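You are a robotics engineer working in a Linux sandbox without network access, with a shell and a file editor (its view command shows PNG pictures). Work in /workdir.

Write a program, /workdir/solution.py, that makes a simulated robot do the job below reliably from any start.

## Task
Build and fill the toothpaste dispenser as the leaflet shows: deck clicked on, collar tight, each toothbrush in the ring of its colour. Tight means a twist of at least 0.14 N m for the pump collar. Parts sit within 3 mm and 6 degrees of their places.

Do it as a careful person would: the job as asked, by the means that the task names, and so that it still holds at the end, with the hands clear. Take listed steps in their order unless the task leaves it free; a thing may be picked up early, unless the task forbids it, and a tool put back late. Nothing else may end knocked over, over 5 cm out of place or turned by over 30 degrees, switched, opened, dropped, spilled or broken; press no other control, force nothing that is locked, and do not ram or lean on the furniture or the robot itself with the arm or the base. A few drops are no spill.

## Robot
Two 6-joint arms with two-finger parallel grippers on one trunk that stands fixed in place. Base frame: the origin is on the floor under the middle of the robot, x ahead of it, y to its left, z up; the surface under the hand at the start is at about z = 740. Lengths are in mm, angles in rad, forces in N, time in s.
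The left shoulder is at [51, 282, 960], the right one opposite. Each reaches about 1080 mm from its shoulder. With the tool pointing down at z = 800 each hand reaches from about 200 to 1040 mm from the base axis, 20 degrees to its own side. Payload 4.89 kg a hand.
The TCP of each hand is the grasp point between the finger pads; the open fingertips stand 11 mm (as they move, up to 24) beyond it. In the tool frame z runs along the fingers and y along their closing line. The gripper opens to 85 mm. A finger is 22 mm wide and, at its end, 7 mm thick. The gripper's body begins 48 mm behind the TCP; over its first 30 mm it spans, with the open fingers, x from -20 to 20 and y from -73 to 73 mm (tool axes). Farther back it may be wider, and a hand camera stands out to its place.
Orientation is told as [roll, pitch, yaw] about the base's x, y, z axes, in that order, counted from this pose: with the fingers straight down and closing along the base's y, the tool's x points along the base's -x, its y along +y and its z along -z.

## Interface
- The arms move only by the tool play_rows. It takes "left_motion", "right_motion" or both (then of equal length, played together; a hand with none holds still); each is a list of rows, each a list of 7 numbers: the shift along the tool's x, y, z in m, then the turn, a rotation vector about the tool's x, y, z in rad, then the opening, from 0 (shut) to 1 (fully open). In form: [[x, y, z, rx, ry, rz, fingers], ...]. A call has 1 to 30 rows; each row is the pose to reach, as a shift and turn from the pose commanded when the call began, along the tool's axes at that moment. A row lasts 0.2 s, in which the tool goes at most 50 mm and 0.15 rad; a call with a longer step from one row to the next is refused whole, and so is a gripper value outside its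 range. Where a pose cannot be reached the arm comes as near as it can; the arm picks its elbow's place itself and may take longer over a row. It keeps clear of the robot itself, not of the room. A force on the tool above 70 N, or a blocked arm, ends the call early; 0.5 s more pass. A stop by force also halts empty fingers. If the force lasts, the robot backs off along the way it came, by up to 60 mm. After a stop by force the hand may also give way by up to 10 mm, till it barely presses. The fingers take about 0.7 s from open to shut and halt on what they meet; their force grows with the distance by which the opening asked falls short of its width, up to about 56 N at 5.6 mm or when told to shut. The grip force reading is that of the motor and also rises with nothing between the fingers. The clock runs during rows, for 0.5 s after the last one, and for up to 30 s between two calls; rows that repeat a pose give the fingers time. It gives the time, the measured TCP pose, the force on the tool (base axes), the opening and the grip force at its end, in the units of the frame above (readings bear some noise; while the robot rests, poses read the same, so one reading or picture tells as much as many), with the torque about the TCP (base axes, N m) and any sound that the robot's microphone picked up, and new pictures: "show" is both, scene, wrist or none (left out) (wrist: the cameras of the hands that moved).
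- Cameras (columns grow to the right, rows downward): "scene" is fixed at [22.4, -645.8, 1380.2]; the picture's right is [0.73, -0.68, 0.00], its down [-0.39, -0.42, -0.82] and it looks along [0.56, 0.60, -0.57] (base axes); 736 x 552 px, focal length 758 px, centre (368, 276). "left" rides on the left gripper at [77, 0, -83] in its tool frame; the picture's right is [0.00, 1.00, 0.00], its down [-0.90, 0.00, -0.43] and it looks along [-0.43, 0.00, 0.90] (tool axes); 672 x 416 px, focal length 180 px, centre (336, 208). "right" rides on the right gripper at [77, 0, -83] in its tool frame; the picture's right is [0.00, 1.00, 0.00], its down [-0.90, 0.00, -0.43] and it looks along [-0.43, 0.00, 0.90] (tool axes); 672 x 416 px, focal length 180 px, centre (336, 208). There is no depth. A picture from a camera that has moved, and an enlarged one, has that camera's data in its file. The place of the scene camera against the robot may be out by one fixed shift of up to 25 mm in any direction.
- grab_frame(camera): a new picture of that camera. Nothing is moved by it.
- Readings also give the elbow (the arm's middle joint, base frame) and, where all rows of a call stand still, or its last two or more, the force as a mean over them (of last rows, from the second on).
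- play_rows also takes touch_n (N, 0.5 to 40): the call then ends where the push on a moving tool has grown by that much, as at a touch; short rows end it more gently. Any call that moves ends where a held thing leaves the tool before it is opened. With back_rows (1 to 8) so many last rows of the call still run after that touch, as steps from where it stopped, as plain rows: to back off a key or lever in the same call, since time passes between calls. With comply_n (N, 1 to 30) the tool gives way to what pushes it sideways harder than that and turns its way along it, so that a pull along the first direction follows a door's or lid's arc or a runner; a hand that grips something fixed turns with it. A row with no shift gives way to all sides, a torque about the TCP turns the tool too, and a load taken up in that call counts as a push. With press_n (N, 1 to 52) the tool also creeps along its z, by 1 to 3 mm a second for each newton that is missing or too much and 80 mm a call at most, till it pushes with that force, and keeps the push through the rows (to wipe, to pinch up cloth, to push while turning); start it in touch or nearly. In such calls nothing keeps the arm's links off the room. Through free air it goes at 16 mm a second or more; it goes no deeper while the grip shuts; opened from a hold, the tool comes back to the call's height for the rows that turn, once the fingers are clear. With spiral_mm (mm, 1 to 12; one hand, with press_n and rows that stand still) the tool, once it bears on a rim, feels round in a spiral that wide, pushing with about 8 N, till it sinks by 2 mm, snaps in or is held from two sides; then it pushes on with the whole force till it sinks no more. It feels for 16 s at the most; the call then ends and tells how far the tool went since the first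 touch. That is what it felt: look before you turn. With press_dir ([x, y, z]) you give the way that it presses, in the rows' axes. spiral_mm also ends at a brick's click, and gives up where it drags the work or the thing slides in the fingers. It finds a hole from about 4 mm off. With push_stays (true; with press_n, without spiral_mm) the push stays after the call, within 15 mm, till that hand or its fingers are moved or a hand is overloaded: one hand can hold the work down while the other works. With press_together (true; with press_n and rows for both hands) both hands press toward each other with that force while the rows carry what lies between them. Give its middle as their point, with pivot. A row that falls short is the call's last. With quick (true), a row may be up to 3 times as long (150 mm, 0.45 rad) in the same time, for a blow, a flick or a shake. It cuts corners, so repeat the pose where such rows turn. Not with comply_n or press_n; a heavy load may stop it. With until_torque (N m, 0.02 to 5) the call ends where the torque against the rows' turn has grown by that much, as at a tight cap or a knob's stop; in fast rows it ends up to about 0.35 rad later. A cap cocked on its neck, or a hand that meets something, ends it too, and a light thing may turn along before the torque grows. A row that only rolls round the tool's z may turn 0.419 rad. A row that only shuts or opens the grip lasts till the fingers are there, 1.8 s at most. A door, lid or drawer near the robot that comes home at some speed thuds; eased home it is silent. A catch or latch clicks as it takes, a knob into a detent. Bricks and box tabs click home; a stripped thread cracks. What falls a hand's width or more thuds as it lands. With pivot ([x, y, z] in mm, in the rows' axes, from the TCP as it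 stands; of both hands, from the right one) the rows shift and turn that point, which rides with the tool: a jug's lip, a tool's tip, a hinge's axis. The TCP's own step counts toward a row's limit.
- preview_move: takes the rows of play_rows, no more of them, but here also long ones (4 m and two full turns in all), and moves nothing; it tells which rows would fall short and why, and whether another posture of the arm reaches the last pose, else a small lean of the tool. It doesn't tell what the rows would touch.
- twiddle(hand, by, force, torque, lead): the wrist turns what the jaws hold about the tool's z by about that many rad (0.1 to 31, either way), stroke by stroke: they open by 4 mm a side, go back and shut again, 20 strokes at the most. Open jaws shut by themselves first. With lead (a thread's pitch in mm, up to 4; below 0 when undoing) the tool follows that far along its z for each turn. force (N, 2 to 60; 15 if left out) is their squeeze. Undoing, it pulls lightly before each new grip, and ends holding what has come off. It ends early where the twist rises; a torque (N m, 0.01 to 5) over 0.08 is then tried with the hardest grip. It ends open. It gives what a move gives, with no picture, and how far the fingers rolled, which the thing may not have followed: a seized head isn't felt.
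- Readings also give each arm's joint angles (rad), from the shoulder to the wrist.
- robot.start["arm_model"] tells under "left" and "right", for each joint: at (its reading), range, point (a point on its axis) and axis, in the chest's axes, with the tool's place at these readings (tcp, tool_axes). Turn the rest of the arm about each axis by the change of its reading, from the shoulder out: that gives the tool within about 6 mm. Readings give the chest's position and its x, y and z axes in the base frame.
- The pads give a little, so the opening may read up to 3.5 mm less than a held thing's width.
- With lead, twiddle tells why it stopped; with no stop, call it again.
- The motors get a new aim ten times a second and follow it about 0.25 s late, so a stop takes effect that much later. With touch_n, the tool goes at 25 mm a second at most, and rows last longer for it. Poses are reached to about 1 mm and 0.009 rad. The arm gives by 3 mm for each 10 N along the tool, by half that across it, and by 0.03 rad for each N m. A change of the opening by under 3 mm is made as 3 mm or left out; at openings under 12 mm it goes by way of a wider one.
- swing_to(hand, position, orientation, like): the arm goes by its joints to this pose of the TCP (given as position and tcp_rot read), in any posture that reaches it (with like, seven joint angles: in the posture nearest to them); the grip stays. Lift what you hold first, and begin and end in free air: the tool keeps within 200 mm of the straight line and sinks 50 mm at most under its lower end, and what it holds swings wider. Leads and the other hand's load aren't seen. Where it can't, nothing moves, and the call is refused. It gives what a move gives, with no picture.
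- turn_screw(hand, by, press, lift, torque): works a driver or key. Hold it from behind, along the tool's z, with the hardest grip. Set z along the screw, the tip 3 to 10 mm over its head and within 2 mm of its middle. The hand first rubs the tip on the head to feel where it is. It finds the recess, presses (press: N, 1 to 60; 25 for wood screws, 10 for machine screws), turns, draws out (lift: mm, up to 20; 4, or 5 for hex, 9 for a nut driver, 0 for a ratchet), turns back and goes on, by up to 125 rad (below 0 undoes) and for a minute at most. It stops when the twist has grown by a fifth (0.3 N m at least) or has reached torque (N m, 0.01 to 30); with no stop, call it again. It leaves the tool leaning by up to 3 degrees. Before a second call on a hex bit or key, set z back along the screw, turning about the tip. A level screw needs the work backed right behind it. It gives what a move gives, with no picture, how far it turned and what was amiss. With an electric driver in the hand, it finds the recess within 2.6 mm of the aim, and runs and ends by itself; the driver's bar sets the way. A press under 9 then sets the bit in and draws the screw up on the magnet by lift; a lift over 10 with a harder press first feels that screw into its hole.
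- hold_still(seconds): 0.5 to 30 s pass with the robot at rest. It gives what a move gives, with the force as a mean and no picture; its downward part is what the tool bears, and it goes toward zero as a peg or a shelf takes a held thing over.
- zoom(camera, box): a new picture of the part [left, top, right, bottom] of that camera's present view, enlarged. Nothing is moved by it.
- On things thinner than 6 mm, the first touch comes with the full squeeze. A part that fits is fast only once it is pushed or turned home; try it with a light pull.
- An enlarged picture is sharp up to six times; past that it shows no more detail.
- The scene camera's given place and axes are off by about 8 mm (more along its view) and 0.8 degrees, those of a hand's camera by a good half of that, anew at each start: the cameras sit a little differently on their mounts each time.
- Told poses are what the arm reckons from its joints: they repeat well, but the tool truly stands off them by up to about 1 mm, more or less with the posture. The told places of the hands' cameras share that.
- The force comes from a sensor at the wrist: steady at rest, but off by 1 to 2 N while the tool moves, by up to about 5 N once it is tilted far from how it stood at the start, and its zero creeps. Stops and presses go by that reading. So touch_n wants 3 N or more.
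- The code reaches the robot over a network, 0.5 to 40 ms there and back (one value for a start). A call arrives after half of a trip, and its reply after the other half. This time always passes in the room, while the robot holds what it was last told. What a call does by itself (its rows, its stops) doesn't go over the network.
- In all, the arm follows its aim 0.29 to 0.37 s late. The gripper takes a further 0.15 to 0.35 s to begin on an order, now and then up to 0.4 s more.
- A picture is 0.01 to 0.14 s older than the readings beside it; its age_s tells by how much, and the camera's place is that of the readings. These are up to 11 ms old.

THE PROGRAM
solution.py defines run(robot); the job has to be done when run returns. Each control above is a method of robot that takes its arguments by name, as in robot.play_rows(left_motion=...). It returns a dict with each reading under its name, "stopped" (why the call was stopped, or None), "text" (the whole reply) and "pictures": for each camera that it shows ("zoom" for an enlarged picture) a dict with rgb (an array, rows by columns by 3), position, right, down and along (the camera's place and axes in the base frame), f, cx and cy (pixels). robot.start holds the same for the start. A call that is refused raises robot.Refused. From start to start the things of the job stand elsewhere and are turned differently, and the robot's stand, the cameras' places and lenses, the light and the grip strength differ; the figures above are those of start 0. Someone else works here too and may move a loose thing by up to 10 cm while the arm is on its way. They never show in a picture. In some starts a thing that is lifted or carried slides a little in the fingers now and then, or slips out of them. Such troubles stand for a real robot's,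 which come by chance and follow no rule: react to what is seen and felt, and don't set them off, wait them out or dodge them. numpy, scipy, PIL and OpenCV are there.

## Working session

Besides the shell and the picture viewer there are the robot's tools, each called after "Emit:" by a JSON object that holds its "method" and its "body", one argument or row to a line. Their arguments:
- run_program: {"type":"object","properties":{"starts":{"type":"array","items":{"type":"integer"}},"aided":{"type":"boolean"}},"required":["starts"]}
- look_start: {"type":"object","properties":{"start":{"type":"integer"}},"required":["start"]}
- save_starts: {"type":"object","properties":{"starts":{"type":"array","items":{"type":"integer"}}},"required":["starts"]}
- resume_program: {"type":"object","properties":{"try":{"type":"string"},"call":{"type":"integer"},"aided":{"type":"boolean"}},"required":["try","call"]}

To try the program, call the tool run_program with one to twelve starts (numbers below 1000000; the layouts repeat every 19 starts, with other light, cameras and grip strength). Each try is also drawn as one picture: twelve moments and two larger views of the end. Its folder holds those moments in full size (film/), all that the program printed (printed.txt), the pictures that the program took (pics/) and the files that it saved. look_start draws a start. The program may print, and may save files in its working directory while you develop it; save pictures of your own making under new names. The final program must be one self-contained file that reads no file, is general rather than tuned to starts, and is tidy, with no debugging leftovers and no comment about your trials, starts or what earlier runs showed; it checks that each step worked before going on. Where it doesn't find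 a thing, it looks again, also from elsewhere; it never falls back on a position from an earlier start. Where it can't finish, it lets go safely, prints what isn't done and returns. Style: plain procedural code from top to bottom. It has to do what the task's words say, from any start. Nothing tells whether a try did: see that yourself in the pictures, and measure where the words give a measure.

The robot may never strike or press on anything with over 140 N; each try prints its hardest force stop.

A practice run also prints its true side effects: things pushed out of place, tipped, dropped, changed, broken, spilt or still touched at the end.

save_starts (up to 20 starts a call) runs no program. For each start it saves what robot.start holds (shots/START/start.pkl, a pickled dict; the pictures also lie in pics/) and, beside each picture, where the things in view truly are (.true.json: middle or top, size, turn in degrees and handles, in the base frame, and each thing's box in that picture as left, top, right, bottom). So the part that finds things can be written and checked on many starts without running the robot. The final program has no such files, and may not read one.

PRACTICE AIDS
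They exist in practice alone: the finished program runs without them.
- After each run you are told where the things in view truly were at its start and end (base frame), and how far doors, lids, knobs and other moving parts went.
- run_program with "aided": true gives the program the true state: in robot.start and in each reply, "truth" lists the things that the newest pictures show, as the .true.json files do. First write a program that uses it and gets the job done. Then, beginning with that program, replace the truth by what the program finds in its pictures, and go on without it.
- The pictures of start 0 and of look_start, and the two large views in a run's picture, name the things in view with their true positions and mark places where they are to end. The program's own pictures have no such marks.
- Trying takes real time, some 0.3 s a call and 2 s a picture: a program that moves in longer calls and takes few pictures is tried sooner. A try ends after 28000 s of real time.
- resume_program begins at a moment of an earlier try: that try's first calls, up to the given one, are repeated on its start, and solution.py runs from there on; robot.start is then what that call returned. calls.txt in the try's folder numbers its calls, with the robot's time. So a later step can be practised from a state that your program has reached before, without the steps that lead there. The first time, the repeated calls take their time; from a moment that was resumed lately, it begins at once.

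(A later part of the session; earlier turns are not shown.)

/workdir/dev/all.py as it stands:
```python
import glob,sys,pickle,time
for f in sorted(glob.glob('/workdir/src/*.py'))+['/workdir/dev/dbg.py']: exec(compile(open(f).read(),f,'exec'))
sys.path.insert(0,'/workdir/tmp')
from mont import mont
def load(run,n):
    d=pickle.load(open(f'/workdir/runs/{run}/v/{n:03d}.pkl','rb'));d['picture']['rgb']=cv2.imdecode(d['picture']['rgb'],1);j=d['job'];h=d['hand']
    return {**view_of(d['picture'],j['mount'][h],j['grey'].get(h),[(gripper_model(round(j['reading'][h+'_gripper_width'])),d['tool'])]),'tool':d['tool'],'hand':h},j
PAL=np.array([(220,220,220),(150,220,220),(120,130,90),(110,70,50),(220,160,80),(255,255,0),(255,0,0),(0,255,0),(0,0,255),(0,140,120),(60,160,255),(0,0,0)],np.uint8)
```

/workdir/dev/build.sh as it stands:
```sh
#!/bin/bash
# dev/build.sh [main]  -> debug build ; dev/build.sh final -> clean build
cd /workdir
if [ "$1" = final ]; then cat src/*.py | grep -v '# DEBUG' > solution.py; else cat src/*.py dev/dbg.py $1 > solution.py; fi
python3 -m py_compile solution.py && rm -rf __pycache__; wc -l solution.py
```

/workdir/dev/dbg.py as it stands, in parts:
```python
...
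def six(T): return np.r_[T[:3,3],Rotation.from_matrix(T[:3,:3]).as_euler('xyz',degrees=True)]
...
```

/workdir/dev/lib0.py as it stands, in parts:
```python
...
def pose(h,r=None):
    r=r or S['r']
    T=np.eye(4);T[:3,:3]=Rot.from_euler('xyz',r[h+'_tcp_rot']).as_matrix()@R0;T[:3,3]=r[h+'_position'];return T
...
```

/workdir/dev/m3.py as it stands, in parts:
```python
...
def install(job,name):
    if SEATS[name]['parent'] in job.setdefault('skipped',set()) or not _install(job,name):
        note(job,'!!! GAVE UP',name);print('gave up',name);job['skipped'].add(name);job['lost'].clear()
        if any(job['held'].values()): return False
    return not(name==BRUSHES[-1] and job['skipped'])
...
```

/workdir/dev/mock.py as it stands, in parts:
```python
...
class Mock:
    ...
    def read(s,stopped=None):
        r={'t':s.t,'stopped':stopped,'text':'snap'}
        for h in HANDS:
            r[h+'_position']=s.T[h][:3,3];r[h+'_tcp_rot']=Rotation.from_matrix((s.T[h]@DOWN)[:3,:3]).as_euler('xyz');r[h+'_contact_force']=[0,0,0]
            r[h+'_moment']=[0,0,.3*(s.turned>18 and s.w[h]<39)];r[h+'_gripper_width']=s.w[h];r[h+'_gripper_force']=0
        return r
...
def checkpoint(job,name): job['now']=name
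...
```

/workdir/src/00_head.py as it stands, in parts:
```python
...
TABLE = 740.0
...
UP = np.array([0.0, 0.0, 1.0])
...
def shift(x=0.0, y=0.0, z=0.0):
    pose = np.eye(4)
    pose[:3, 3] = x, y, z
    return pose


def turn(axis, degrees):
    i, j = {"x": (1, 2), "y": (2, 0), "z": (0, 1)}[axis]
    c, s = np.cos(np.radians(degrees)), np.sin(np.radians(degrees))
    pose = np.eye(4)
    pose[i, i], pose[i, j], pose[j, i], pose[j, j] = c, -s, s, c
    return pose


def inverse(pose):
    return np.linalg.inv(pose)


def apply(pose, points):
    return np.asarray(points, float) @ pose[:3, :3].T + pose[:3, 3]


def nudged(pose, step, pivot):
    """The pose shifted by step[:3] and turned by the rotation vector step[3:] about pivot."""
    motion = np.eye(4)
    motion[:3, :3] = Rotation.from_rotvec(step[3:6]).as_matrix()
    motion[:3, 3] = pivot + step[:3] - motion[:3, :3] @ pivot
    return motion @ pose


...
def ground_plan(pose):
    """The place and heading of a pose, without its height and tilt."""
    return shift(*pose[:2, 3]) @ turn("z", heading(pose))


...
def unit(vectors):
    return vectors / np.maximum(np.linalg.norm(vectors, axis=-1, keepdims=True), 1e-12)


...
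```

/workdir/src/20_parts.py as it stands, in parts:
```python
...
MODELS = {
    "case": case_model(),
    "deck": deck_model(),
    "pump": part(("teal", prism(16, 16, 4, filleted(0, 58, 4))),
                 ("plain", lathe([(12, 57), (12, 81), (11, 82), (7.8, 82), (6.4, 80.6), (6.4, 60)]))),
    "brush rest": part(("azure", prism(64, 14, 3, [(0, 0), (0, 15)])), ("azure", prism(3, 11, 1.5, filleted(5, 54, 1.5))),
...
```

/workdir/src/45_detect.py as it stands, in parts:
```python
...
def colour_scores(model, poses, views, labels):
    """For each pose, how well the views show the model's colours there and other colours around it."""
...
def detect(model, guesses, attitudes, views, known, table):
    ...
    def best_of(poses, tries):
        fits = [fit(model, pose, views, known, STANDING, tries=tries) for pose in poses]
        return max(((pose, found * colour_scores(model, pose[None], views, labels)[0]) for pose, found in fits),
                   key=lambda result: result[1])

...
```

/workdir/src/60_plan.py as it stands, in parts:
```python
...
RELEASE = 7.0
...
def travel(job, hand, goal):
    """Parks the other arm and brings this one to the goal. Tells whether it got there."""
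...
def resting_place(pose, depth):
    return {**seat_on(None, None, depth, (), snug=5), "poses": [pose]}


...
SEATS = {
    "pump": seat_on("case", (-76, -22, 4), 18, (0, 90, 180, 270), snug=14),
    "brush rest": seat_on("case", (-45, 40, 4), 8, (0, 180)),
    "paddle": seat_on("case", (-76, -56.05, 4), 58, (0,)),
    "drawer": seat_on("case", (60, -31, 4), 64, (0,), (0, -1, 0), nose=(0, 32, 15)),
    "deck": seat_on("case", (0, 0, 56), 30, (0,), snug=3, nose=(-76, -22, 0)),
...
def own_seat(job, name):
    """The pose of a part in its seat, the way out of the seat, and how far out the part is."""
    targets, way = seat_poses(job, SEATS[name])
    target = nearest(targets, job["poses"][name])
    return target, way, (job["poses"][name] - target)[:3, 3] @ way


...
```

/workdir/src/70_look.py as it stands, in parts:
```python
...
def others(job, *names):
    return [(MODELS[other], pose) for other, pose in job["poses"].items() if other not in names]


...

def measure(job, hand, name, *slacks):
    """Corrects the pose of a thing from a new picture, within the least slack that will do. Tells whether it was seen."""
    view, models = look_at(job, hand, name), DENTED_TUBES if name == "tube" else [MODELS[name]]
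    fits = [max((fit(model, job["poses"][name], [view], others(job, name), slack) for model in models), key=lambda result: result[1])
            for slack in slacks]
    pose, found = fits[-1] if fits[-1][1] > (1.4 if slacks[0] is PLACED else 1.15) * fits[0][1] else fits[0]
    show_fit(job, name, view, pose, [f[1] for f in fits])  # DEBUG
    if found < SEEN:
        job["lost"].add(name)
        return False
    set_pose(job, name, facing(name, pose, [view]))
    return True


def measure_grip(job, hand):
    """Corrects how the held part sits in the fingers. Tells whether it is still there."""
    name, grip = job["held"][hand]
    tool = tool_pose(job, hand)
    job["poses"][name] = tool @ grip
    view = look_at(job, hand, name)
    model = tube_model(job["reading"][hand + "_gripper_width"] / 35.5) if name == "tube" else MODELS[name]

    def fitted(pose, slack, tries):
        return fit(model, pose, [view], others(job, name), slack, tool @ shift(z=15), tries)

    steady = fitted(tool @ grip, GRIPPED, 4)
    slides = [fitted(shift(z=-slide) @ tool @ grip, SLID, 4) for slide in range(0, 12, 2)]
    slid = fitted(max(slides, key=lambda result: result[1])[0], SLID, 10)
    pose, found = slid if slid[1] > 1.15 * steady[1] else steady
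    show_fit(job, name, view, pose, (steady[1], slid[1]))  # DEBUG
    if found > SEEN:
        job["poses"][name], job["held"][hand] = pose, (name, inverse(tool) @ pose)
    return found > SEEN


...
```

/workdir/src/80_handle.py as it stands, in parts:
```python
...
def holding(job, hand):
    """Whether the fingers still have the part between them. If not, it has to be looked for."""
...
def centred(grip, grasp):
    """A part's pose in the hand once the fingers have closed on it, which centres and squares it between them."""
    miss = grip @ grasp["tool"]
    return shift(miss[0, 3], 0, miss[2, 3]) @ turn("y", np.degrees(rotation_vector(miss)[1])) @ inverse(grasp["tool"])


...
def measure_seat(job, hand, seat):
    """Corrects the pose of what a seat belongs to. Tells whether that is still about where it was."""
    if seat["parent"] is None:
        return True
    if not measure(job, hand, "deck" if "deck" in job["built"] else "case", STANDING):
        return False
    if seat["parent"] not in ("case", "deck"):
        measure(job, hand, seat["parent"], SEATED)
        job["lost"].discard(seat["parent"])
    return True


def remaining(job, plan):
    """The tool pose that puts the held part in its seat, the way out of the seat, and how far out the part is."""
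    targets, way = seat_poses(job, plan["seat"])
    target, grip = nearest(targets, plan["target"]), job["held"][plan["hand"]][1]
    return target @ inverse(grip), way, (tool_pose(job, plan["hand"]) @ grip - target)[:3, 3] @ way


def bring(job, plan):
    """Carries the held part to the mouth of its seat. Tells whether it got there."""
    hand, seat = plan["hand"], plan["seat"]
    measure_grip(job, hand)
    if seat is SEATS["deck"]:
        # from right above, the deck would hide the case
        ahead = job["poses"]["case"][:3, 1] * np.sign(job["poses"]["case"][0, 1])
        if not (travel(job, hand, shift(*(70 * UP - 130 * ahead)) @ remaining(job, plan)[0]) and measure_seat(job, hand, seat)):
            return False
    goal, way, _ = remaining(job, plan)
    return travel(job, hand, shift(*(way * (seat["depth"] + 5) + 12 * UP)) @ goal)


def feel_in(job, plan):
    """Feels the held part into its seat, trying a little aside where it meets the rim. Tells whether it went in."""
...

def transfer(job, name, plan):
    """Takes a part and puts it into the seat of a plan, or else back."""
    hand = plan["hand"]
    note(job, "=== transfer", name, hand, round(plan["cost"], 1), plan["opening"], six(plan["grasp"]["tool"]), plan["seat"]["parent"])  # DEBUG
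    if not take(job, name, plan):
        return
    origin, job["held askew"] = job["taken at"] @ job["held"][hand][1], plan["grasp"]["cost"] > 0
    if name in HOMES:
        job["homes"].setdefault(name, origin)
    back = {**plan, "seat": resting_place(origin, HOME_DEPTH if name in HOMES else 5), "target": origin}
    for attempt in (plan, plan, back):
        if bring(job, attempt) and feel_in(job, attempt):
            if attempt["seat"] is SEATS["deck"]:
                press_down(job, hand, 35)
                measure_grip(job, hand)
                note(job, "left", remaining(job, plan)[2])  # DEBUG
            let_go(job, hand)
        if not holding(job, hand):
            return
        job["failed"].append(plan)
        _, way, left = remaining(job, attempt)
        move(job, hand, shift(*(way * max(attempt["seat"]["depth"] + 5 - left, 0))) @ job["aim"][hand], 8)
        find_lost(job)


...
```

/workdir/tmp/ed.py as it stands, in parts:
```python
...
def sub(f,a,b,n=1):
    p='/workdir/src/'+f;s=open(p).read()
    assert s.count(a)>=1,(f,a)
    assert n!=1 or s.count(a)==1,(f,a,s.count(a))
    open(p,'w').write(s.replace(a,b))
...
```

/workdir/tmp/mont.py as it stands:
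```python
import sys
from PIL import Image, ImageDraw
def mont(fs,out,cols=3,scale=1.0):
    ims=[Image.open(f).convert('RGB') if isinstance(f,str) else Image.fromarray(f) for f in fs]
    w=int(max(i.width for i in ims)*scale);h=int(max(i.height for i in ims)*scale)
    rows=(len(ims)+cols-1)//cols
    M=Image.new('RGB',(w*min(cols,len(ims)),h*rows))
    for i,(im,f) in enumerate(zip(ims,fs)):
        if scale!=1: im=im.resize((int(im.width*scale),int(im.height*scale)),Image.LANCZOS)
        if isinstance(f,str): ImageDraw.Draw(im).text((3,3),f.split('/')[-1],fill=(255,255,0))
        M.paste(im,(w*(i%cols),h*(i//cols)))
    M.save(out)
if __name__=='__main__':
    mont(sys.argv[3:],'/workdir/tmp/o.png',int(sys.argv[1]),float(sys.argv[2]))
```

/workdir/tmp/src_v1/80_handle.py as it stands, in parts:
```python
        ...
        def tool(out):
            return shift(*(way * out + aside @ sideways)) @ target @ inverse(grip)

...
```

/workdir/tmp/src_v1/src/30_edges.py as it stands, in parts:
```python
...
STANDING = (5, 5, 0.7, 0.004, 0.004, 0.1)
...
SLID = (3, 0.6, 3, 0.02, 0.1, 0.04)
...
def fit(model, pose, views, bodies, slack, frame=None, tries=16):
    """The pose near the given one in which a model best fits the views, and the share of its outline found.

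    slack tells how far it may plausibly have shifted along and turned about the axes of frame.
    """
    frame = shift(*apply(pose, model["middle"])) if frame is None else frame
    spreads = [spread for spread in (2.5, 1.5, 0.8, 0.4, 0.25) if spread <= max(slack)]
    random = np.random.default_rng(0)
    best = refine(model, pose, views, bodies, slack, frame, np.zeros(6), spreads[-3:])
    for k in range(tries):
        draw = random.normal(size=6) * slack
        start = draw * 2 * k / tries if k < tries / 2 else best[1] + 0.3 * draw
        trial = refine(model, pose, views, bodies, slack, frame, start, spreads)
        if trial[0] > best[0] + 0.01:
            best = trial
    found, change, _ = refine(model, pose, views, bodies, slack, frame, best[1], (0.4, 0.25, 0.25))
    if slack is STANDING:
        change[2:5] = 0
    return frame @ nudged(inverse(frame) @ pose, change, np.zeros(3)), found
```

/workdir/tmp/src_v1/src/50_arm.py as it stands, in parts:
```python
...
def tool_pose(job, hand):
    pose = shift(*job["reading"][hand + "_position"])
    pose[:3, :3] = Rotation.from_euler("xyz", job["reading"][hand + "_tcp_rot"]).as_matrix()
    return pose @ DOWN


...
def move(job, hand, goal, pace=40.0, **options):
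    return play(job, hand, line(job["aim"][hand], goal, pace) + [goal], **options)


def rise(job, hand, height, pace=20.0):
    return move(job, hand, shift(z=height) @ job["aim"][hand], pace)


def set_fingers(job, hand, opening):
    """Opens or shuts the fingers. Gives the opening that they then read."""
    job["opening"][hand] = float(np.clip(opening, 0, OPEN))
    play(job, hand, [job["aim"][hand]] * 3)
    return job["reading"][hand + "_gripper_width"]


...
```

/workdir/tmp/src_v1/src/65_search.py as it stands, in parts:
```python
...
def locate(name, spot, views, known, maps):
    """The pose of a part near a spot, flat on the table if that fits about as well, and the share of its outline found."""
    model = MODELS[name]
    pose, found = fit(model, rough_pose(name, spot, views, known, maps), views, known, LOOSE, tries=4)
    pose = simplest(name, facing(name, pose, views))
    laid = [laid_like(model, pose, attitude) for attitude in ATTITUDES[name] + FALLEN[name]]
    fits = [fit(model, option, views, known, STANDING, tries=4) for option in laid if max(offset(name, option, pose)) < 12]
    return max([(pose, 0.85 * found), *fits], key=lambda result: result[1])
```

View /workdir/tmp/o.png

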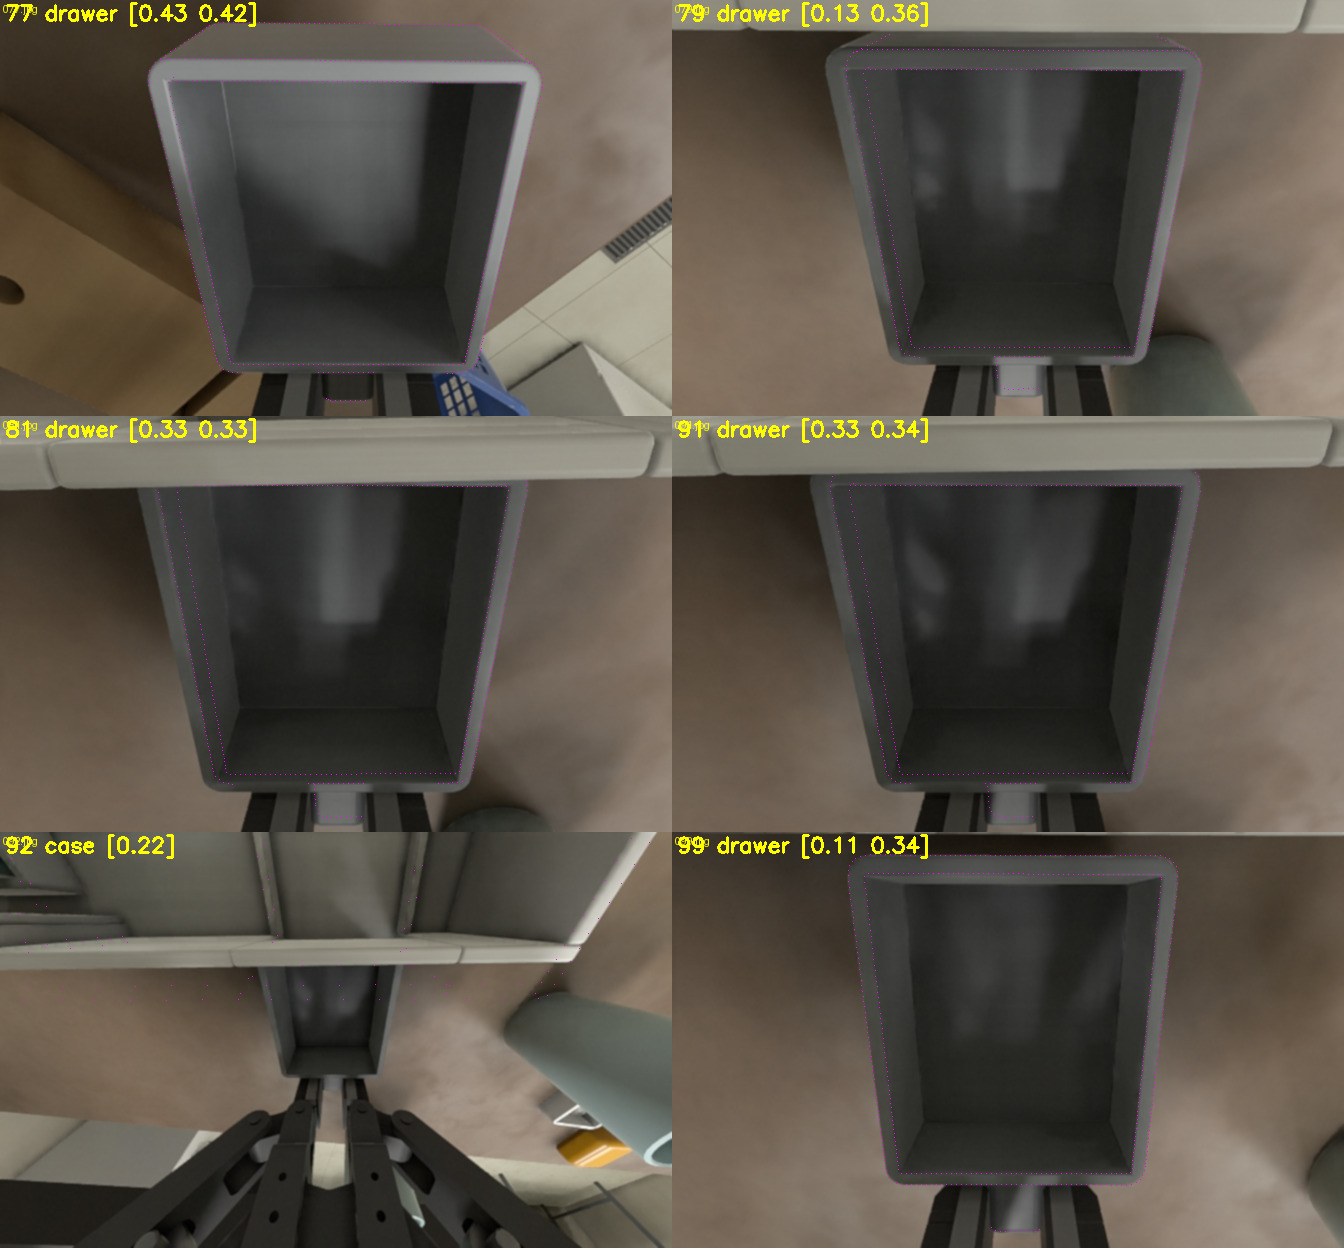

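```bash
cd /workdir && export OMP_NUM_THREADS=1 && cat > tmp/g5.py <<'E'
exec(open('/workdir/dev/all.py').read())
run='032_start81';name='drawer';M=MODELS[name]
_,j0=load(run,78);g0=j0['held']['left'][1]
for n in (79,81,91,97,99,101):
    v,j=load(run,n);tool=tool_pose(j,'left');res=[]
    t=time.time()
    for slide in range(-2,12,2):
        for pitch in range(-12,13,3):
            P=shift(z=-slide)@tool@shift(z=15)@turn('y',pitch)@shift(z=-15)@g0
            Q,f=fit(M,P,[v],others(j,name),SLID,tool@shift(z=15),2)
            res.append((f,six(shift(z=-15)@inverse(tool)@Q@inverse(g0)@shift(z=15))))
    res.sort(key=lambda r:-r[0]);print(n,time.time()-t)
    shown=[]
    for f,s in res:
        if all(np.abs(s-o).max()>1.2 for o in shown):
            shown.append(s);print('  ',round(f,2),s,sum(np.abs(s-r[1]).max()<1.2 for r in res))
            if len(shown)>3: break
E
python3 tmp/g5.py
```

```text
79 4.949048042297363
   0.35 [ 0.27  0.98  3.53  0.36 -3.45 -0.06] 3
   0.34 [ 0.76 -0.19  0.11  0.15 -2.68 -0.18] 17
   0.31 [ 5.75 -0.33  7.18  0.09 -3.15 -0.14] 9
   0.25 [ 0.45  0.52  2.25  0.35 -3.17 -0.11] 1
81 4.821673393249512
   0.34 [ 0.49 -0.4   0.    0.11 -2.81 -0.39] 18
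   0.32 [ 0.08  0.65  3.5   0.28 -3.46 -0.12] 5
   0.26 [ 2.96 -0.48  0.13  0.46 -2.39 -0.42] 1
   0.24 [ 3.53  0.79 -3.46 -0.11 -2.27 -0.1 ] 1
91 4.875915765762329
   0.37 [ 0.3   0.08 -0.2  -0.11 -2.85 -0.32] 15
   0.28 [-0.35 -0.19  7.53  0.01 -3.36 -0.28] 5
   0.25 [ 2.67 -0.16  0.17  0.25 -2.31 -0.21] 2
   0.23 [ 1.59  0.28 -1.63  0.27 -4.36 -0.68] 2
97 5.237057447433472
   0.52 [ 1.69  0.18  0.96  0.04 -5.98 -0.24] 19
   0.29 [ 1.7   1.45  5.24 -0.42 -5.7  -0.1 ] 3
   0.22 [ 0.84  0.21  5.32  0.14 -0.83 -0.19] 3
   0.21 [ 1.72  0.43  8.1   0.12 -5.39  0.01] 1
99 5.042914867401123
   0.34 [  2.22  -0.18   0.34  -0.18 -13.54  -0.29] 5
   0.26 [ -0.75  -0.15   0.67  -0.06 -12.96  -0.36] 4
   0.23 [  0.91  -0.09   1.49   0.22 -12.16  -0.51] 1
   0.23 [  2.28   0.82   4.29  -0.56 -14.31   0.14] 1
101 5.046084403991699
   0.33 [  2.18  -0.2    0.56  -0.11 -13.29  -0.27] 4
   0.26 [ -0.42  -0.16   0.15  -0.12 -13.49  -0.32] 2
   0.25 [  1.05  -0.19   1.57   0.2  -12.09  -0.38] 4
   0.23 [  1.26   0.19   3.01  -0.08 -10.99  -0.59] 1
```

```bash
cd /workdir && export OMP_NUM_THREADS=1 && cat > tmp/g6.py <<'E'
exec(open('/workdir/dev/all.py').read())
import re,os
ev=[]
for d in sorted(glob.glob('/workdir/runs/03[12]*')+glob.glob('/workdir/runs/02[5-9]*')):
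    run=os.path.basename(d)
    if not os.path.exists(d+'/v/020.pkl'): continue
    for m in re.finditer(r'fit#(\d+) ([a-z ]+) \[([\d. ]+)\] d \[(.*?)\] \[(.*?)\]',open(d+'/log.txt').read()):
        f=[float(x) for x in m[3].split()];dd=np.array(m[4].split(),float);r=np.array(m[5].split(),float)
        if len(f)==2 and f[1]>1.15*f[0] and f[1]>.17 and (np.linalg.norm(dd)>2.2 or np.linalg.norm(r)>2.2):
            j=pickle.load(open(f'{d}/v/{int(m[1]):03d}.pkl','rb'))['job']
            if any(h and h[0]==m[2] for h in j['held'].values()): ev.append((run,int(m[1]),m[2],f,dd,r))
pickle.dump(ev,open('/workdir/tmp/slid.pkl','wb'))
import collections;print(collections.Counter(e[2] for e in ev))
for e in ev:
    if e[2]=='drawer': print(*e)
E
python3 tmp/g6.py; for d in runs/02[5-9]* runs/03[12]*; do echo -n "$(basename $d | cut -c2-3,10-):$(grep -c 'insert drawer' $d/log.txt) "; done
```

```text
Counter({'tube': 60, 'soap': 51, 'drawer': 31, 'red brush': 30, 'paddle': 27, 'yellow brush': 21, 'green brush': 20, 'deck': 15, 'pump': 14, 'blue brush': 11, 'collar': 10, 'brush rest': 9, 'first beaker': 8, 'soap holder': 7, 'second beaker': 7})
025_start13 55 drawer [0.12, 0.35] [-0.89 -0.44 -9.2 ] [ 0.2  -0.11  0.13]
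025_start8 62 drawer [0.25, 0.42] [-0.56 -0.08 -1.95] [-0.65  3.07 -0.13]
025_start8 68 drawer [0.41, 0.49] [ 3.39 -0.44 -4.72] [-0.35  0.04 -0.1 ]
026_start12 117 drawer [0.15, 0.33] [-2.55 -0.08 -0.23] [-0.4  -0.94 -0.29]
026_start12 121 drawer [0.25, 0.37] [2.81 0.38 0.03] [-0.01 -0.78  0.01]
026_start17 58 drawer [0.27, 0.35] [-1.95 -2.53 -0.76] [0.1  0.06 0.61]
026_start17 66 drawer [0.37, 0.47] [ 2.94 -0.13  0.21] [ 0.16  0.18 -0.08]
027_start58 64 drawer [0.29, 0.4] [ 2.43  0.39 -0.39] [ 0.59 -0.01  0.14]
027_start58 66 drawer [0.22, 0.33] [-2.47 -0.36  0.13] [-0.8   0.2   0.15]
027_start58 68 drawer [0.39, 0.5] [ 2.75  0.58 -0.07] [ 0.17 -0.15 -0.14]
027_start61 76 drawer [0.33, 0.44] [ 3.43  0.21 -0.3 ] [ 0.4  -0.4  -0.17]
027_start64 66 drawer [0.12, 0.27] [-2.14  0.74 -0.68] [-1.24 -2.4   0.1 ]
027_start65 67 drawer [0.36, 0.47] [2.63 0.35 0.13] [ 0.1   0.35 -0.09]
027_start66 58 drawer [0.21, 0.55] [ 1.79 -0.71 -3.96] [-0.04 -0.23 -0.16]
028_start72 74 drawer [0.13, 0.35] [ 0.06 -0.32 -2.14] [ 0.57  3.8  -0.22]
028_start72 82 drawer [0.29, 0.38] [-2.34 -0.62 -4.19] [ 0.87  1.41 -0.61]
028_start72 84 drawer [0.3, 0.36] [ 2.97 -0.3   0.37] [ 0.35 -0.    0.01]
028_start72 88 drawer [0.25, 0.3] [ 3.34 -0.44 -1.08] [-0.3  -1.59  0.43]
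028_start75 72 drawer [0.38, 0.5] [3.25 0.13 0.04] [ 0.21 -0.01 -0.2 ]
028_start78 82 drawer [0.32, 0.48] [ 3.22 -0.09  0.51] [ 0.11  0.29 -0.05]
029_start6 113 drawer [0.16, 0.49] [0.77 0.22 3.1 ] [ 0.1  -3.68  0.02]
029_start6 147 drawer [0.14, 0.35] [-1.51  1.48  0.77] [1.18 0.99 0.04]
029_start81 87 drawer [0.24, 0.43] [ 0.21 -0.3  -2.79] [-0.87 -1.65  0.14]
029_start81 88 drawer [0.25, 0.51] [-1.37 -0.66  0.09] [ 3.19 -3.15 -0.57]
029_start81 92 drawer [0.16, 0.28] [ 0.07 -0.15 -2.62] [ 0.86  0.58 -0.12]
031_start117 75 drawer [0.24, 0.36] [-2.35  1.27 -0.44] [ 0.25 -0.13  0.21]
031_start127 68 drawer [0.18, 0.52] [-0.49  0.76 -2.58] [ 0.2 -3.6 -0.5]
032_start17 68 drawer [0.27, 0.36] [-1.92 -1.84  0.05] [-0.43  0.16  0.17]
032_start81 79 drawer [0.13, 0.36] [-0.54 -1.01 -5.72] [0.2  3.47 0.04]
032_start81 97 drawer [0.2, 0.52] [-1.84 -1.03  0.8 ] [ 0.32 -2.63  0.02]
032_start81 99 drawer [0.11, 0.34] [-0.24  0.32 -4.21] [-2.76  7.09  0.05]
250:4 2513:5 2514:0 2516:0 255:4 256:4 258:4 259:7 2610:0 2611:0 2612:11 2613:4 2614:4 2615:2 2617:4 2618:5 2757:4 2758:4 2759:0 2760:6 2761:5 2762:7 2763:4 2764:5 2765:4 2766:8 2867:4 2868:4 2869:4 2870:4 2871:7 2872:9 2873:4 2874:4 2875:4 2878:4 2881:3 2910:0 2911:0 2913:4 2914:5 2917:4 2918:5 293:4 296:44 2972:5 2981:12 31104:6 31105:4 31112:4 31113:4 31114:6 31115:4 31116:4 31117:4 31118:4 31123:0 31127:5 31128:4 3210:5 3213:0 3214:4 3217:4 326:4 3272:0 3281:15 
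```

```bash
cd /workdir && export OMP_NUM_THREADS=1 && cat > tmp/g7.py <<'E'
exec(open('/workdir/dev/all.py').read())
ev=pickle.load(open('/workdir/tmp/slid.pkl','rb'))
np.set_printoptions(precision=1)
import collections;R=collections.defaultdict(list)
for run,n,name,f,dd,r in ev:
    if f[1]<1.5*f[0] or f[1]<0.33: continue
    d=pickle.load(open(f'/workdir/runs/{run}/v/{n:03d}.pkl','rb'));j=d['job'];h=d['hand']
    tool=tool_pose(j,h);P=tool@j['held'][h][1];mid=apply(P,MODELS[name]['middle'])
    Q=nudged(P,np.r_[dd,np.radians(r)],mid);piv=apply(tool,(0,0,15));t=apply(Q@inverse(P),piv)-piv
    y=tool[:3,1];x=unit(np.cross(y,UP))
    R[name.split()[-1]].append(f"({t@x:.1f} {t@y:.1f} {-t[2]:.1f} p{r@y:.0f})")
for k,v in R.items(): print(k,' '.join(v[:22]))
E
python3 tmp/g7.py
```

```text
tube (2.5 0.1 -1.8 p0) (4.1 0.2 -1.3 p1) (3.5 -0.1 3.1 p3) (2.2 -0.1 -1.3 p1) (2.1 0.2 0.6 p-1) (2.7 0.5 -1.5 p1) (1.2 0.1 -1.6 p-2) (-1.1 -0.0 -1.9 p-1) (1.4 -0.4 -1.7 p-0) (2.8 -0.4 -1.0 p1) (3.3 -0.6 -1.3 p1) (3.0 0.0 -1.5 p1) (2.0 0.1 1.3 p-0) (2.7 -0.1 -1.6 p-0) (2.7 -0.7 -1.5 p0) (3.5 -0.1 -1.0 p0) (1.2 -0.2 4.4 p-2) (0.9 0.5 -1.0 p2) (0.4 -0.0 -0.1 p4) (2.1 0.0 -1.3 p0) (3.5 -0.1 -1.2 p2) (2.7 -0.4 -1.5 p1)
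brush (-0.5 0.5 2.7 p0) (-2.0 0.7 -0.6 p0) (5.0 0.5 8.5 p2) (1.5 0.3 2.6 p1) (0.4 -1.8 -2.0 p-0) (1.4 -1.7 2.4 p0) (0.8 -0.4 -1.5 p-2) (0.7 -0.4 3.6 p0) (-3.0 -0.9 -1.2 p-1) (-0.9 0.2 4.9 p-2) (2.5 0.2 -0.7 p-3) (-2.1 -0.7 2.0 p-0) (1.4 0.0 1.1 p-2) (-0.8 0.2 2.0 p-2) (2.3 0.1 1.2 p-3) (-1.6 1.9 0.7 p0) (2.9 1.5 0.5 p0) (-1.7 0.1 4.3 p-3) (0.9 -2.0 0.7 p0) (-0.5 -1.7 -1.9 p-0) (1.6 -0.1 1.0 p-2)
drawer (1.0 0.3 9.3 p0) (0.4 -0.1 -0.2 p-3) (2.6 -0.0 0.9 p1) (2.5 0.3 -0.3 p-0) (-0.4 -1.9 3.8 p-0) (-0.4 0.2 -0.5 p-4) (-3.2 -0.3 -0.7 p-0) (0.9 0.2 -3.8 p-4) (-2.4 -0.0 -0.9 p2) (-0.6 -0.1 2.6 p-2) (2.1 -0.2 -2.3 p4) (2.6 -0.5 0.5 p0) (-0.6 0.5 0.2 p-4) (0.4 1.0 3.5 p-3) (-2.0 -1.0 -2.5 p-3) (-0.7 -0.4 -0.8 p-8)
collar (0.1 -0.4 -2.6 p-0) (0.2 0.2 -5.1 p1) (1.7 -0.8 2.6 p1) (3.6 -1.1 3.4 p1) (0.7 -0.0 -4.6 p-1) (-1.5 0.0 -1.8 p-0)
deck (0.8 -0.5 6.1 p2) (-0.8 -2.1 0.6 p0) (-0.4 -1.0 6.2 p-1) (-0.0 -0.7 8.4 p0) (0.3 0.4 2.6 p1) (0.4 0.4 5.5 p1) (0.3 -0.1 4.3 p1) (-0.6 -1.1 6.6 p-1) (-1.4 -0.3 2.4 p-0) (0.0 0.4 4.3 p1) (-1.2 -0.3 6.6 p-2) (0.6 0.8 5.4 p2) (0.3 -0.6 6.4 p2)
holder (-0.2 0.3 6.7 p-1) (-3.1 -0.2 4.3 p7) (-0.8 0.0 0.6 p6) (3.8 0.3 1.3 p7) (-2.5 -0.8 -3.9 p-1)
pump (-5.2 0.9 -0.7 p-0) (-0.0 0.6 3.7 p-1) (-0.1 -0.4 3.5 p-0) (-0.5 0.5 4.6 p-0) (4.1 -0.2 -0.7 p2) (-0.1 -0.6 -2.9 p-0) (-0.1 0.0 3.0 p-0) (-0.7 0.2 7.1 p-2) (0.2 0.3 8.2 p0) (0.5 -0.2 5.9 p1) (0.2 0.5 5.8 p-2)
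rest (0.2 -0.8 8.4 p-1) (0.3 -0.0 3.0 p0) (-0.7 -0.3 10.1 p-1) (-0.4 -0.2 3.9 p-1) (-0.3 0.1 3.3 p-1) (0.3 0.1 6.2 p1) (0.5 -0.3 6.2 p1)
beaker (1.1 0.2 -2.0 p0) (1.1 -0.7 -1.8 p-1) (0.0 -0.3 -2.5 p-1) (0.5 0.0 -7.2 p1) (0.2 0.8 1.6 p4) (3.3 -0.8 1.5 p-1)
soap (-0.1 -0.1 2.5 p-1) (0.3 0.2 3.3 p1) (1.3 -0.7 4.2 p1) (0.0 -0.1 0.3 p-5) (0.3 0.2 -0.4 p3) (-0.1 -0.0 0.7 p-6) (-0.1 0.3 0.9 p-5) (0.0 -0.3 -0.6 p6) (-0.0 0.3 0.7 p-6) (-0.3 0.6 5.1 p-3) (-0.1 0.0 0.5 p-5) (1.2 -0.3 2.8 p-5) (-1.2 -0.6 -2.7 p3)
paddle (-0.4 -0.0 7.3 p3) (0.8 0.0 5.5 p6) (0.2 0.1 5.4 p0) (-0.1 -0.6 5.5 p1) (1.1 -0.8 4.0 p0)
```

```bash
cd /workdir && export OMP_NUM_THREADS=1 && cat > tmp/g8.py <<'E'
exec(open('/workdir/dev/all.py').read())
run='032_start81';name='case';M=MODELS[name]
for n in (92,):
    v,j=load(run,n);P=j['poses'][name]
    for tries in (16,24,32,48,64):
        t=time.time();Q,f=fit(M,P,[v],others(j,name),STANDING,tries=tries);print(n,tries,round(f,2),six(inverse(P)@Q),time.time()-t)
    for dy in (3,6):
        Q,f=fit(M,P@shift(y=dy),[v],others(j,name),STANDING);print(n,'dy',dy,round(f,2),six(inverse(P)@Q))
E
python3 tmp/g8.py; cat runs/03[12]*/log.txt | grep "fit#[0-9]* \(case\|deck\) \[0\.[0-9]*\] " | sed 's/.*fit#[0-9]* \([a-z]*\) \[\([0-9.]*\)\].*/\1 \2/' | awk '{k=$1" "int($2*20)/20; c[k]++} END{for(k in c) print k,c[k]}' | sort | tr '\n' ';'; cat src/40_camera.py | head -30; cat dev/resume.py dev/resume_run.py
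```

```text
92 16 0.38 [-0.57  5.69  0.    0.    0.    1.72] 0.20848751068115234
92 24 0.2 [-0.04 -2.87  0.    0.    0.    1.19] 0.32223033905029297
92 32 0.37 [-0.59  5.69  0.    0.    0.    1.72] 0.3945198059082031
92 48 0.38 [-0.57  5.7   0.    0.    0.    1.71] 0.5982379913330078
92 64 0.37 [-0.58  5.68  0.    0.    0.    1.72] 0.7771379947662354
92 dy 3 0.32 [-0.48  5.74  0.    0.    0.    1.56]
92 dy 6 0.31 [-0.82  8.87  0.    0.    0.    1.86]
case 0 1;case 0.2 1;case 0.3 7;case 0.35 45;case 0.4 93;case 0.45 84;case 0.5 59;case 0.55 33;case 0.6 15;case 0.65 3;deck 0.25 2;deck 0.3 2;deck 0.35 28;deck 0.4 133;deck 0.45 209;deck 0.5 126;deck 0.55 121;deck 0.6 54;deck 0.65 7;
# ---------------------------------------------------------------- the wrist cameras

RING_HUES = ((0, 16), (46, 14), (128, 28), (224, 22))


def camera_pose(picture):
    pose = shift(*picture["position"])
    pose[:3, :3] = Rotation.from_matrix(np.c_[picture["right"], picture["down"], picture["along"]]).as_matrix()
    return pose


def mounted(view, mount):
    """The view with its told place corrected by the camera's error on its mount."""
    camera = view["told"] @ mount
    return {**view, "eye": camera[:3, 3], "axes": camera[:3, :3]}


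def view_of(picture, mount, grey, bodies):
    view = mounted({"rgb": cv2.GaussianBlur(picture["rgb"].astype(np.float32), (0, 0), 0.7),
                    "told": camera_pose(picture), "f": picture["f"], "bodies": bodies,
                    "centre": np.array([picture["cx"], picture["cy"]]) - 0.5}, mount)
    return {**view, "labels": colour_labels(view, grey)}


def ring_centres(view):
    """The middles of the four coloured rings of the deck as it lies on the table, or None."""
    hue, saturation, _ = cv2.split(cv2.cvtColor(view["rgb"] / 255, cv2.COLOR_RGB2HSV))
    discs = []
    for wanted, band in RING_HUES:
RESUME=('022_start7','tube')
def run(robot):
    job=new_job(robot);lens=job['lens'];restore(job);np.testing.assert_allclose(job['aim']['left'][:3,3],tool_pose(job,'left')[:3,3],atol=5)
    for name in SEATS:
        if name in job['built']: continue
        checkpoint(job,name)
        if not install(job,name): print('failed',name);break
    else: print('all in')
    stand_down(job)

def run(robot):
    job=new_job(robot);lens=job['lens'];restore(job);np.testing.assert_allclose(job['aim']['left'][:3,3],tool_pose(job,'left')[:3,3],atol=5)
    for name in SEATS:
        if name in job['built']: continue
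        checkpoint(job,name)
        if not install(job,name): print('failed',name);break
    else: print('all in')
    stand_down(job)
```

```bash
cd /workdir && cat > tmp/e.py <<'E'
from ed import *
sub('70_look.py','def measure(job, hand, name, *slacks):','def measure(job, hand, name, *slacks, tries=16):')
sub('70_look.py','''    fits = [max((fit(model, job["poses"][name], [view], others(job, name), slack) for model in models), key=lambda result: result[1])
            for slack in slacks]
''','''    fits = [best_fit(fit(model, job["poses"][name], [view], others(job, name), slack, tries=tries) for model in models)
            for slack in slacks]
''')
sub('70_look.py','fitted(max(slides, key=lambda result: result[1])[0], SLID, 10)','fitted(best_fit(slides)[0], SLID, 10)')
sub('65_search.py','max([(pose, 0.85 * found), *fits], key=lambda result: result[1])','best_fit([(pose, 0.85 * found), *fits])')
sub('45_detect.py','''max(((pose, found * colour_scores(model, pose[None], views, labels)[0]) for pose, found in fits),
                   key=lambda result: result[1])''','''best_fit((pose, found * colour_scores(model, pose[None], views, labels)[0]) for pose, found in fits)''')
sub('30_edges.py','''    return frame @ nudged(inverse(frame) @ pose, change, np.zeros(3)), found
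''','''    return frame @ nudged(inverse(frame) @ pose, change, np.zeros(3)), found


def best_fit(fits):
    return max(fits, key=lambda result: result[1])
''')
sub('80_handle.py','else "case", STANDING):','else "case", STANDING, tries=40):')
sub('80_handle.py','''def bring(job, plan):
    """Carries the held part to the mouth of its seat. Tells whether it got there."""
    hand, seat = plan["hand"], plan["seat"]
    measure_grip(job, hand)
    if seat is SEATS["deck"]:
        # from right above, the deck would hide the case
        ahead = job["poses"]["case"][:3, 1] * np.sign(job["poses"]["case"][0, 1])
        if not (travel(job, hand, shift(*(70 * UP - 130 * ahead)) @ remaining(job, plan)[0]) and measure_seat(job, hand, seat)):
            return False
    goal, way, _ = remaining(job, plan)
    return travel(job, hand, shift(*(way * (seat["depth"] + 5) + 12 * UP)) @ goal)


''','')
sub('80_handle.py','''def transfer(job, name, plan):''','''def grip_afresh(job, plan):
    """Sets the drawer down before its opening and grips it again, level and at a known height. Tells whether it is held."""
    hand, grasp, shut = plan["hand"], plan["grasp"], job["opening"][plan["hand"]]
    if not (holding(job, hand) and measure_seat(job, hand, plan["seat"])):
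        return False
    stand = shift(z=TABLE) @ ground_plan(own_seat(job, "drawer")[0]) @ shift(y=-70)
    if not feel_in(job, {**plan, "seat": resting_place(stand, 8), "target": stand}):
        return False
    job["held"][hand], job["poses"]["drawer"] = None, stand
    set_fingers(job, hand, grasp["width"] + RELEASE)
    move(job, hand, stand @ grasp["tool"], 3, touch_n=6)
    measure(job, hand, "drawer", STANDING)
    job["lost"].discard("drawer")
    set_fingers(job, hand, shut)
    job["held"][hand] = "drawer", centred(inverse(tool_pose(job, hand)) @ job["poses"]["drawer"], grasp)
    return rise(job, hand, 5, 3)


def bring(job, plan):
    """Carries the held part to the mouth of its seat. Tells whether it got there."""
    hand, seat = plan["hand"], plan["seat"]
    measure_grip(job, hand)
    if seat is SEATS["deck"]:
        # from right above, the deck would hide the case
        ahead = job["poses"]["case"][:3, 1] * np.sign(job["poses"]["case"][0, 1])
        if not (travel(job, hand, shift(*(70 * UP - 130 * ahead)) @ remaining(job, plan)[0]) and measure_seat(job, hand, seat)):
            return False
    goal, way, _ = remaining(job, plan)
    return (travel(job, hand, shift(*(way * (seat["depth"] + 5) + 12 * UP)) @ goal)
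            and (seat is not SEATS["drawer"] or grip_afresh(job, plan)))


def transfer(job, name, plan):''')
sub('60_plan.py','(60, -31, 4), 64','(60, -31, 4.5), 64')
E
(cd tmp && python3 e.py); for r in 031_start104 031_start114 028_start71 027_start66 025_start9 027_start62; do echo $r; tmp/lg.sh $r drawer 40 | sed '/checkpoint deck/,$d' | grep "transfer drawer\|insert drawer\|touch" | cut -c1-90 | sed 's/insert drawer//' | tr '\n' ' '; echo; done
```

```text
031_start104
[338s] === transfer drawer right 5.1 42.8 [ -0. -39.6 36.44 180. 0. 180. ] case [367s]  [-0. 0.] left 70.62 off [ 69.04 -14.9 11.72] [377s] > stops so far: 1, the hardest at 70 N | row 6: touch [377s]  [ 0. -0.] left 66.14 off [ 64.84 -13.08 -0.5 ] [387s] > stops so far: 1, the hardest at 70 N | row 6: touch [387s]  [-0.6 0. ] left 64.98 off [ 63.81 -12.28 0.44] 
031_start114
[329s] === transfer drawer left 1.3 36 [ -0. -48. 31.63 180. 0. 90. ] case [362s] === transfer drawer left 1.3 36 [ -0. -48. 31.63 180. 0. 90. ] case [388s]  [-0. 0.] left 68.61 off [68.53 -3.3 12.41] [398s] > row 7: touch [398s]  [ 0. -0.] left 64.63 off [64.53 -3.66 -0.73] [408s] > row 6: touch [408s]  [-0.6 0. ] left 64.13 off [64.06 -2.97 -0.42] [414s]  [ 0.44 -0.41] left 58.74 off [58.69 -2.41 -0.73] [417s]  [-0.05 0.6 ] left 32.85 off [32.82 -1.42 -0.53] [421s]  [-0.37 -0.48] left 8.31 off [ 8.28 -0.8 -0.63] 
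028_start71
[346s] === transfer drawer left 1.4 36 [ -0. -48. 31.63 180. 0. 90. ] case [374s]  [-0. 0.] left 69.37 off [69.23 4.54 12.34] [384s]  [ 0. -0.] left 64.47 off [64.45 2.77 0.57] [395s] > row 6: touch [395s]  [-0.6 0. ] left 64.7 off [64.5 5.1 -0.34] [403s] > row 6: touch [403s]  [ 0.44 -0.41] left 64.89 off [64.67 5.38 -0.6 ] [411s]  [-0.05 0.6 ] left 58.8 off [58.52 5.75 0.56] [416s]  [-0.37 -0.48] left 34.1 off [33.88 3.95 0.47] [420s]  [0.59 0.1 ] left 7.76 off [7.72 0.8 0.22] 
027_start66
[342s] === transfer drawer right 5.1 42.8 [ -0. -39.6 36.44 180. 0. 180. ] case [370s]  [-0. 0.] left 71.54 off [ 70.13 -14.12 6.65] [380s] > row 7: touch [380s]  [ 0. -0.] left 65.52 off [ 64.15 -13.34 0.82] [391s] > row 5: touch [391s]  [-0.6 0. ] left 65.72 off [ 64.52 -12.5 -0.44] [402s] > row 5: touch [402s]  [ 0.44 -0.41] left 65.93 off [ 64.67 -12.9 -0.17] [413s] > row 5: touch [413s]  [-0.05 0.6 ] left 65.2 off [ 64.17 -11.57 0.38] [424s] > row 7: touch [424s]  [-0.37 -0.48] left 65.29 off [ 64.22 -12.05 0.3 ] [432s]  [0.59 0.1 ] left 58.52 off [57.88 -8.6 -0.43] [436s]  [-1.3 0. ] left 43.72 off [43.25 -6.36 -0.27] 
025_start9
[342s] === transfer drawer left 1.6 36 [ -0. -48. 31.63 180. 0. 90. ] None [381s]  [-0. 0.] left 22.08 off [-1.05 0.06 22.08] [390s]  [ 0. -0.] left -0.3 off [-0.07 -0.28 -0.3 ] [396s] === transfer drawer right 1.4 36 [ -0. -48. 31.63 180. 0. 90. ] case [432s]  [-0. 0.] left 69.44 off [ 67.69 -15.54 11.76] [438s] > row 7: touch [438s]  [ 0. -0.] left 64.85 off [ 63.46 -13.48 1.09] [444s]  [-0.6 0. ] left 58.7 off [ 57.74 -10.57 -0.01] [449s]  [ 0.44 -0.41] left 32.82 off [32.27 -5.98 -0.33] [454s]  [-0.05 0.6 ] left 8.35 off [ 8.24 -1.35 -0.18] 
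027_start62
[337s] === transfer drawer left 2.7 36 [ 0. -42.94 32.36 180. 10. 90. ] case [372s]  [-0. 0.] left 67.82 off [-67.66 -4.63 11.82] [381s] > row 5: touch [381s]  [ 0. -0.] left 64.91 off [-64.72 -4.93 -0.05] [389s] > row 5: touch [389s]  [-0.6 0. ] left 64.69 off [-64.53 -4.6 -0.24] [397s] > row 5: touch [397s]  [ 0.44 -0.41] left 65.03 off [-64.87 -4.57 -0.69] [406s]  [-0.05 0.6 ] left 58.71 off [-58.48 -5.34 0.25] [411s]  [-0.37 -0.48] left 32.86 off [-32.71 -3.17 0.39] [414s]  [0.59 0.1 ] left 29.44 off [-29.3 -3.03 -0.26] 
```

```bash
cd /workdir && cat > dev/m4.py <<'E'

def build(job):
    job["built"].add("case")
    for name in ['drawer']:
        checkpoint(job,name)
        if not install(job,name): return 'failed '+name
E
dev/build.sh dev/m4.py
```

```text
2189 solution.py
```

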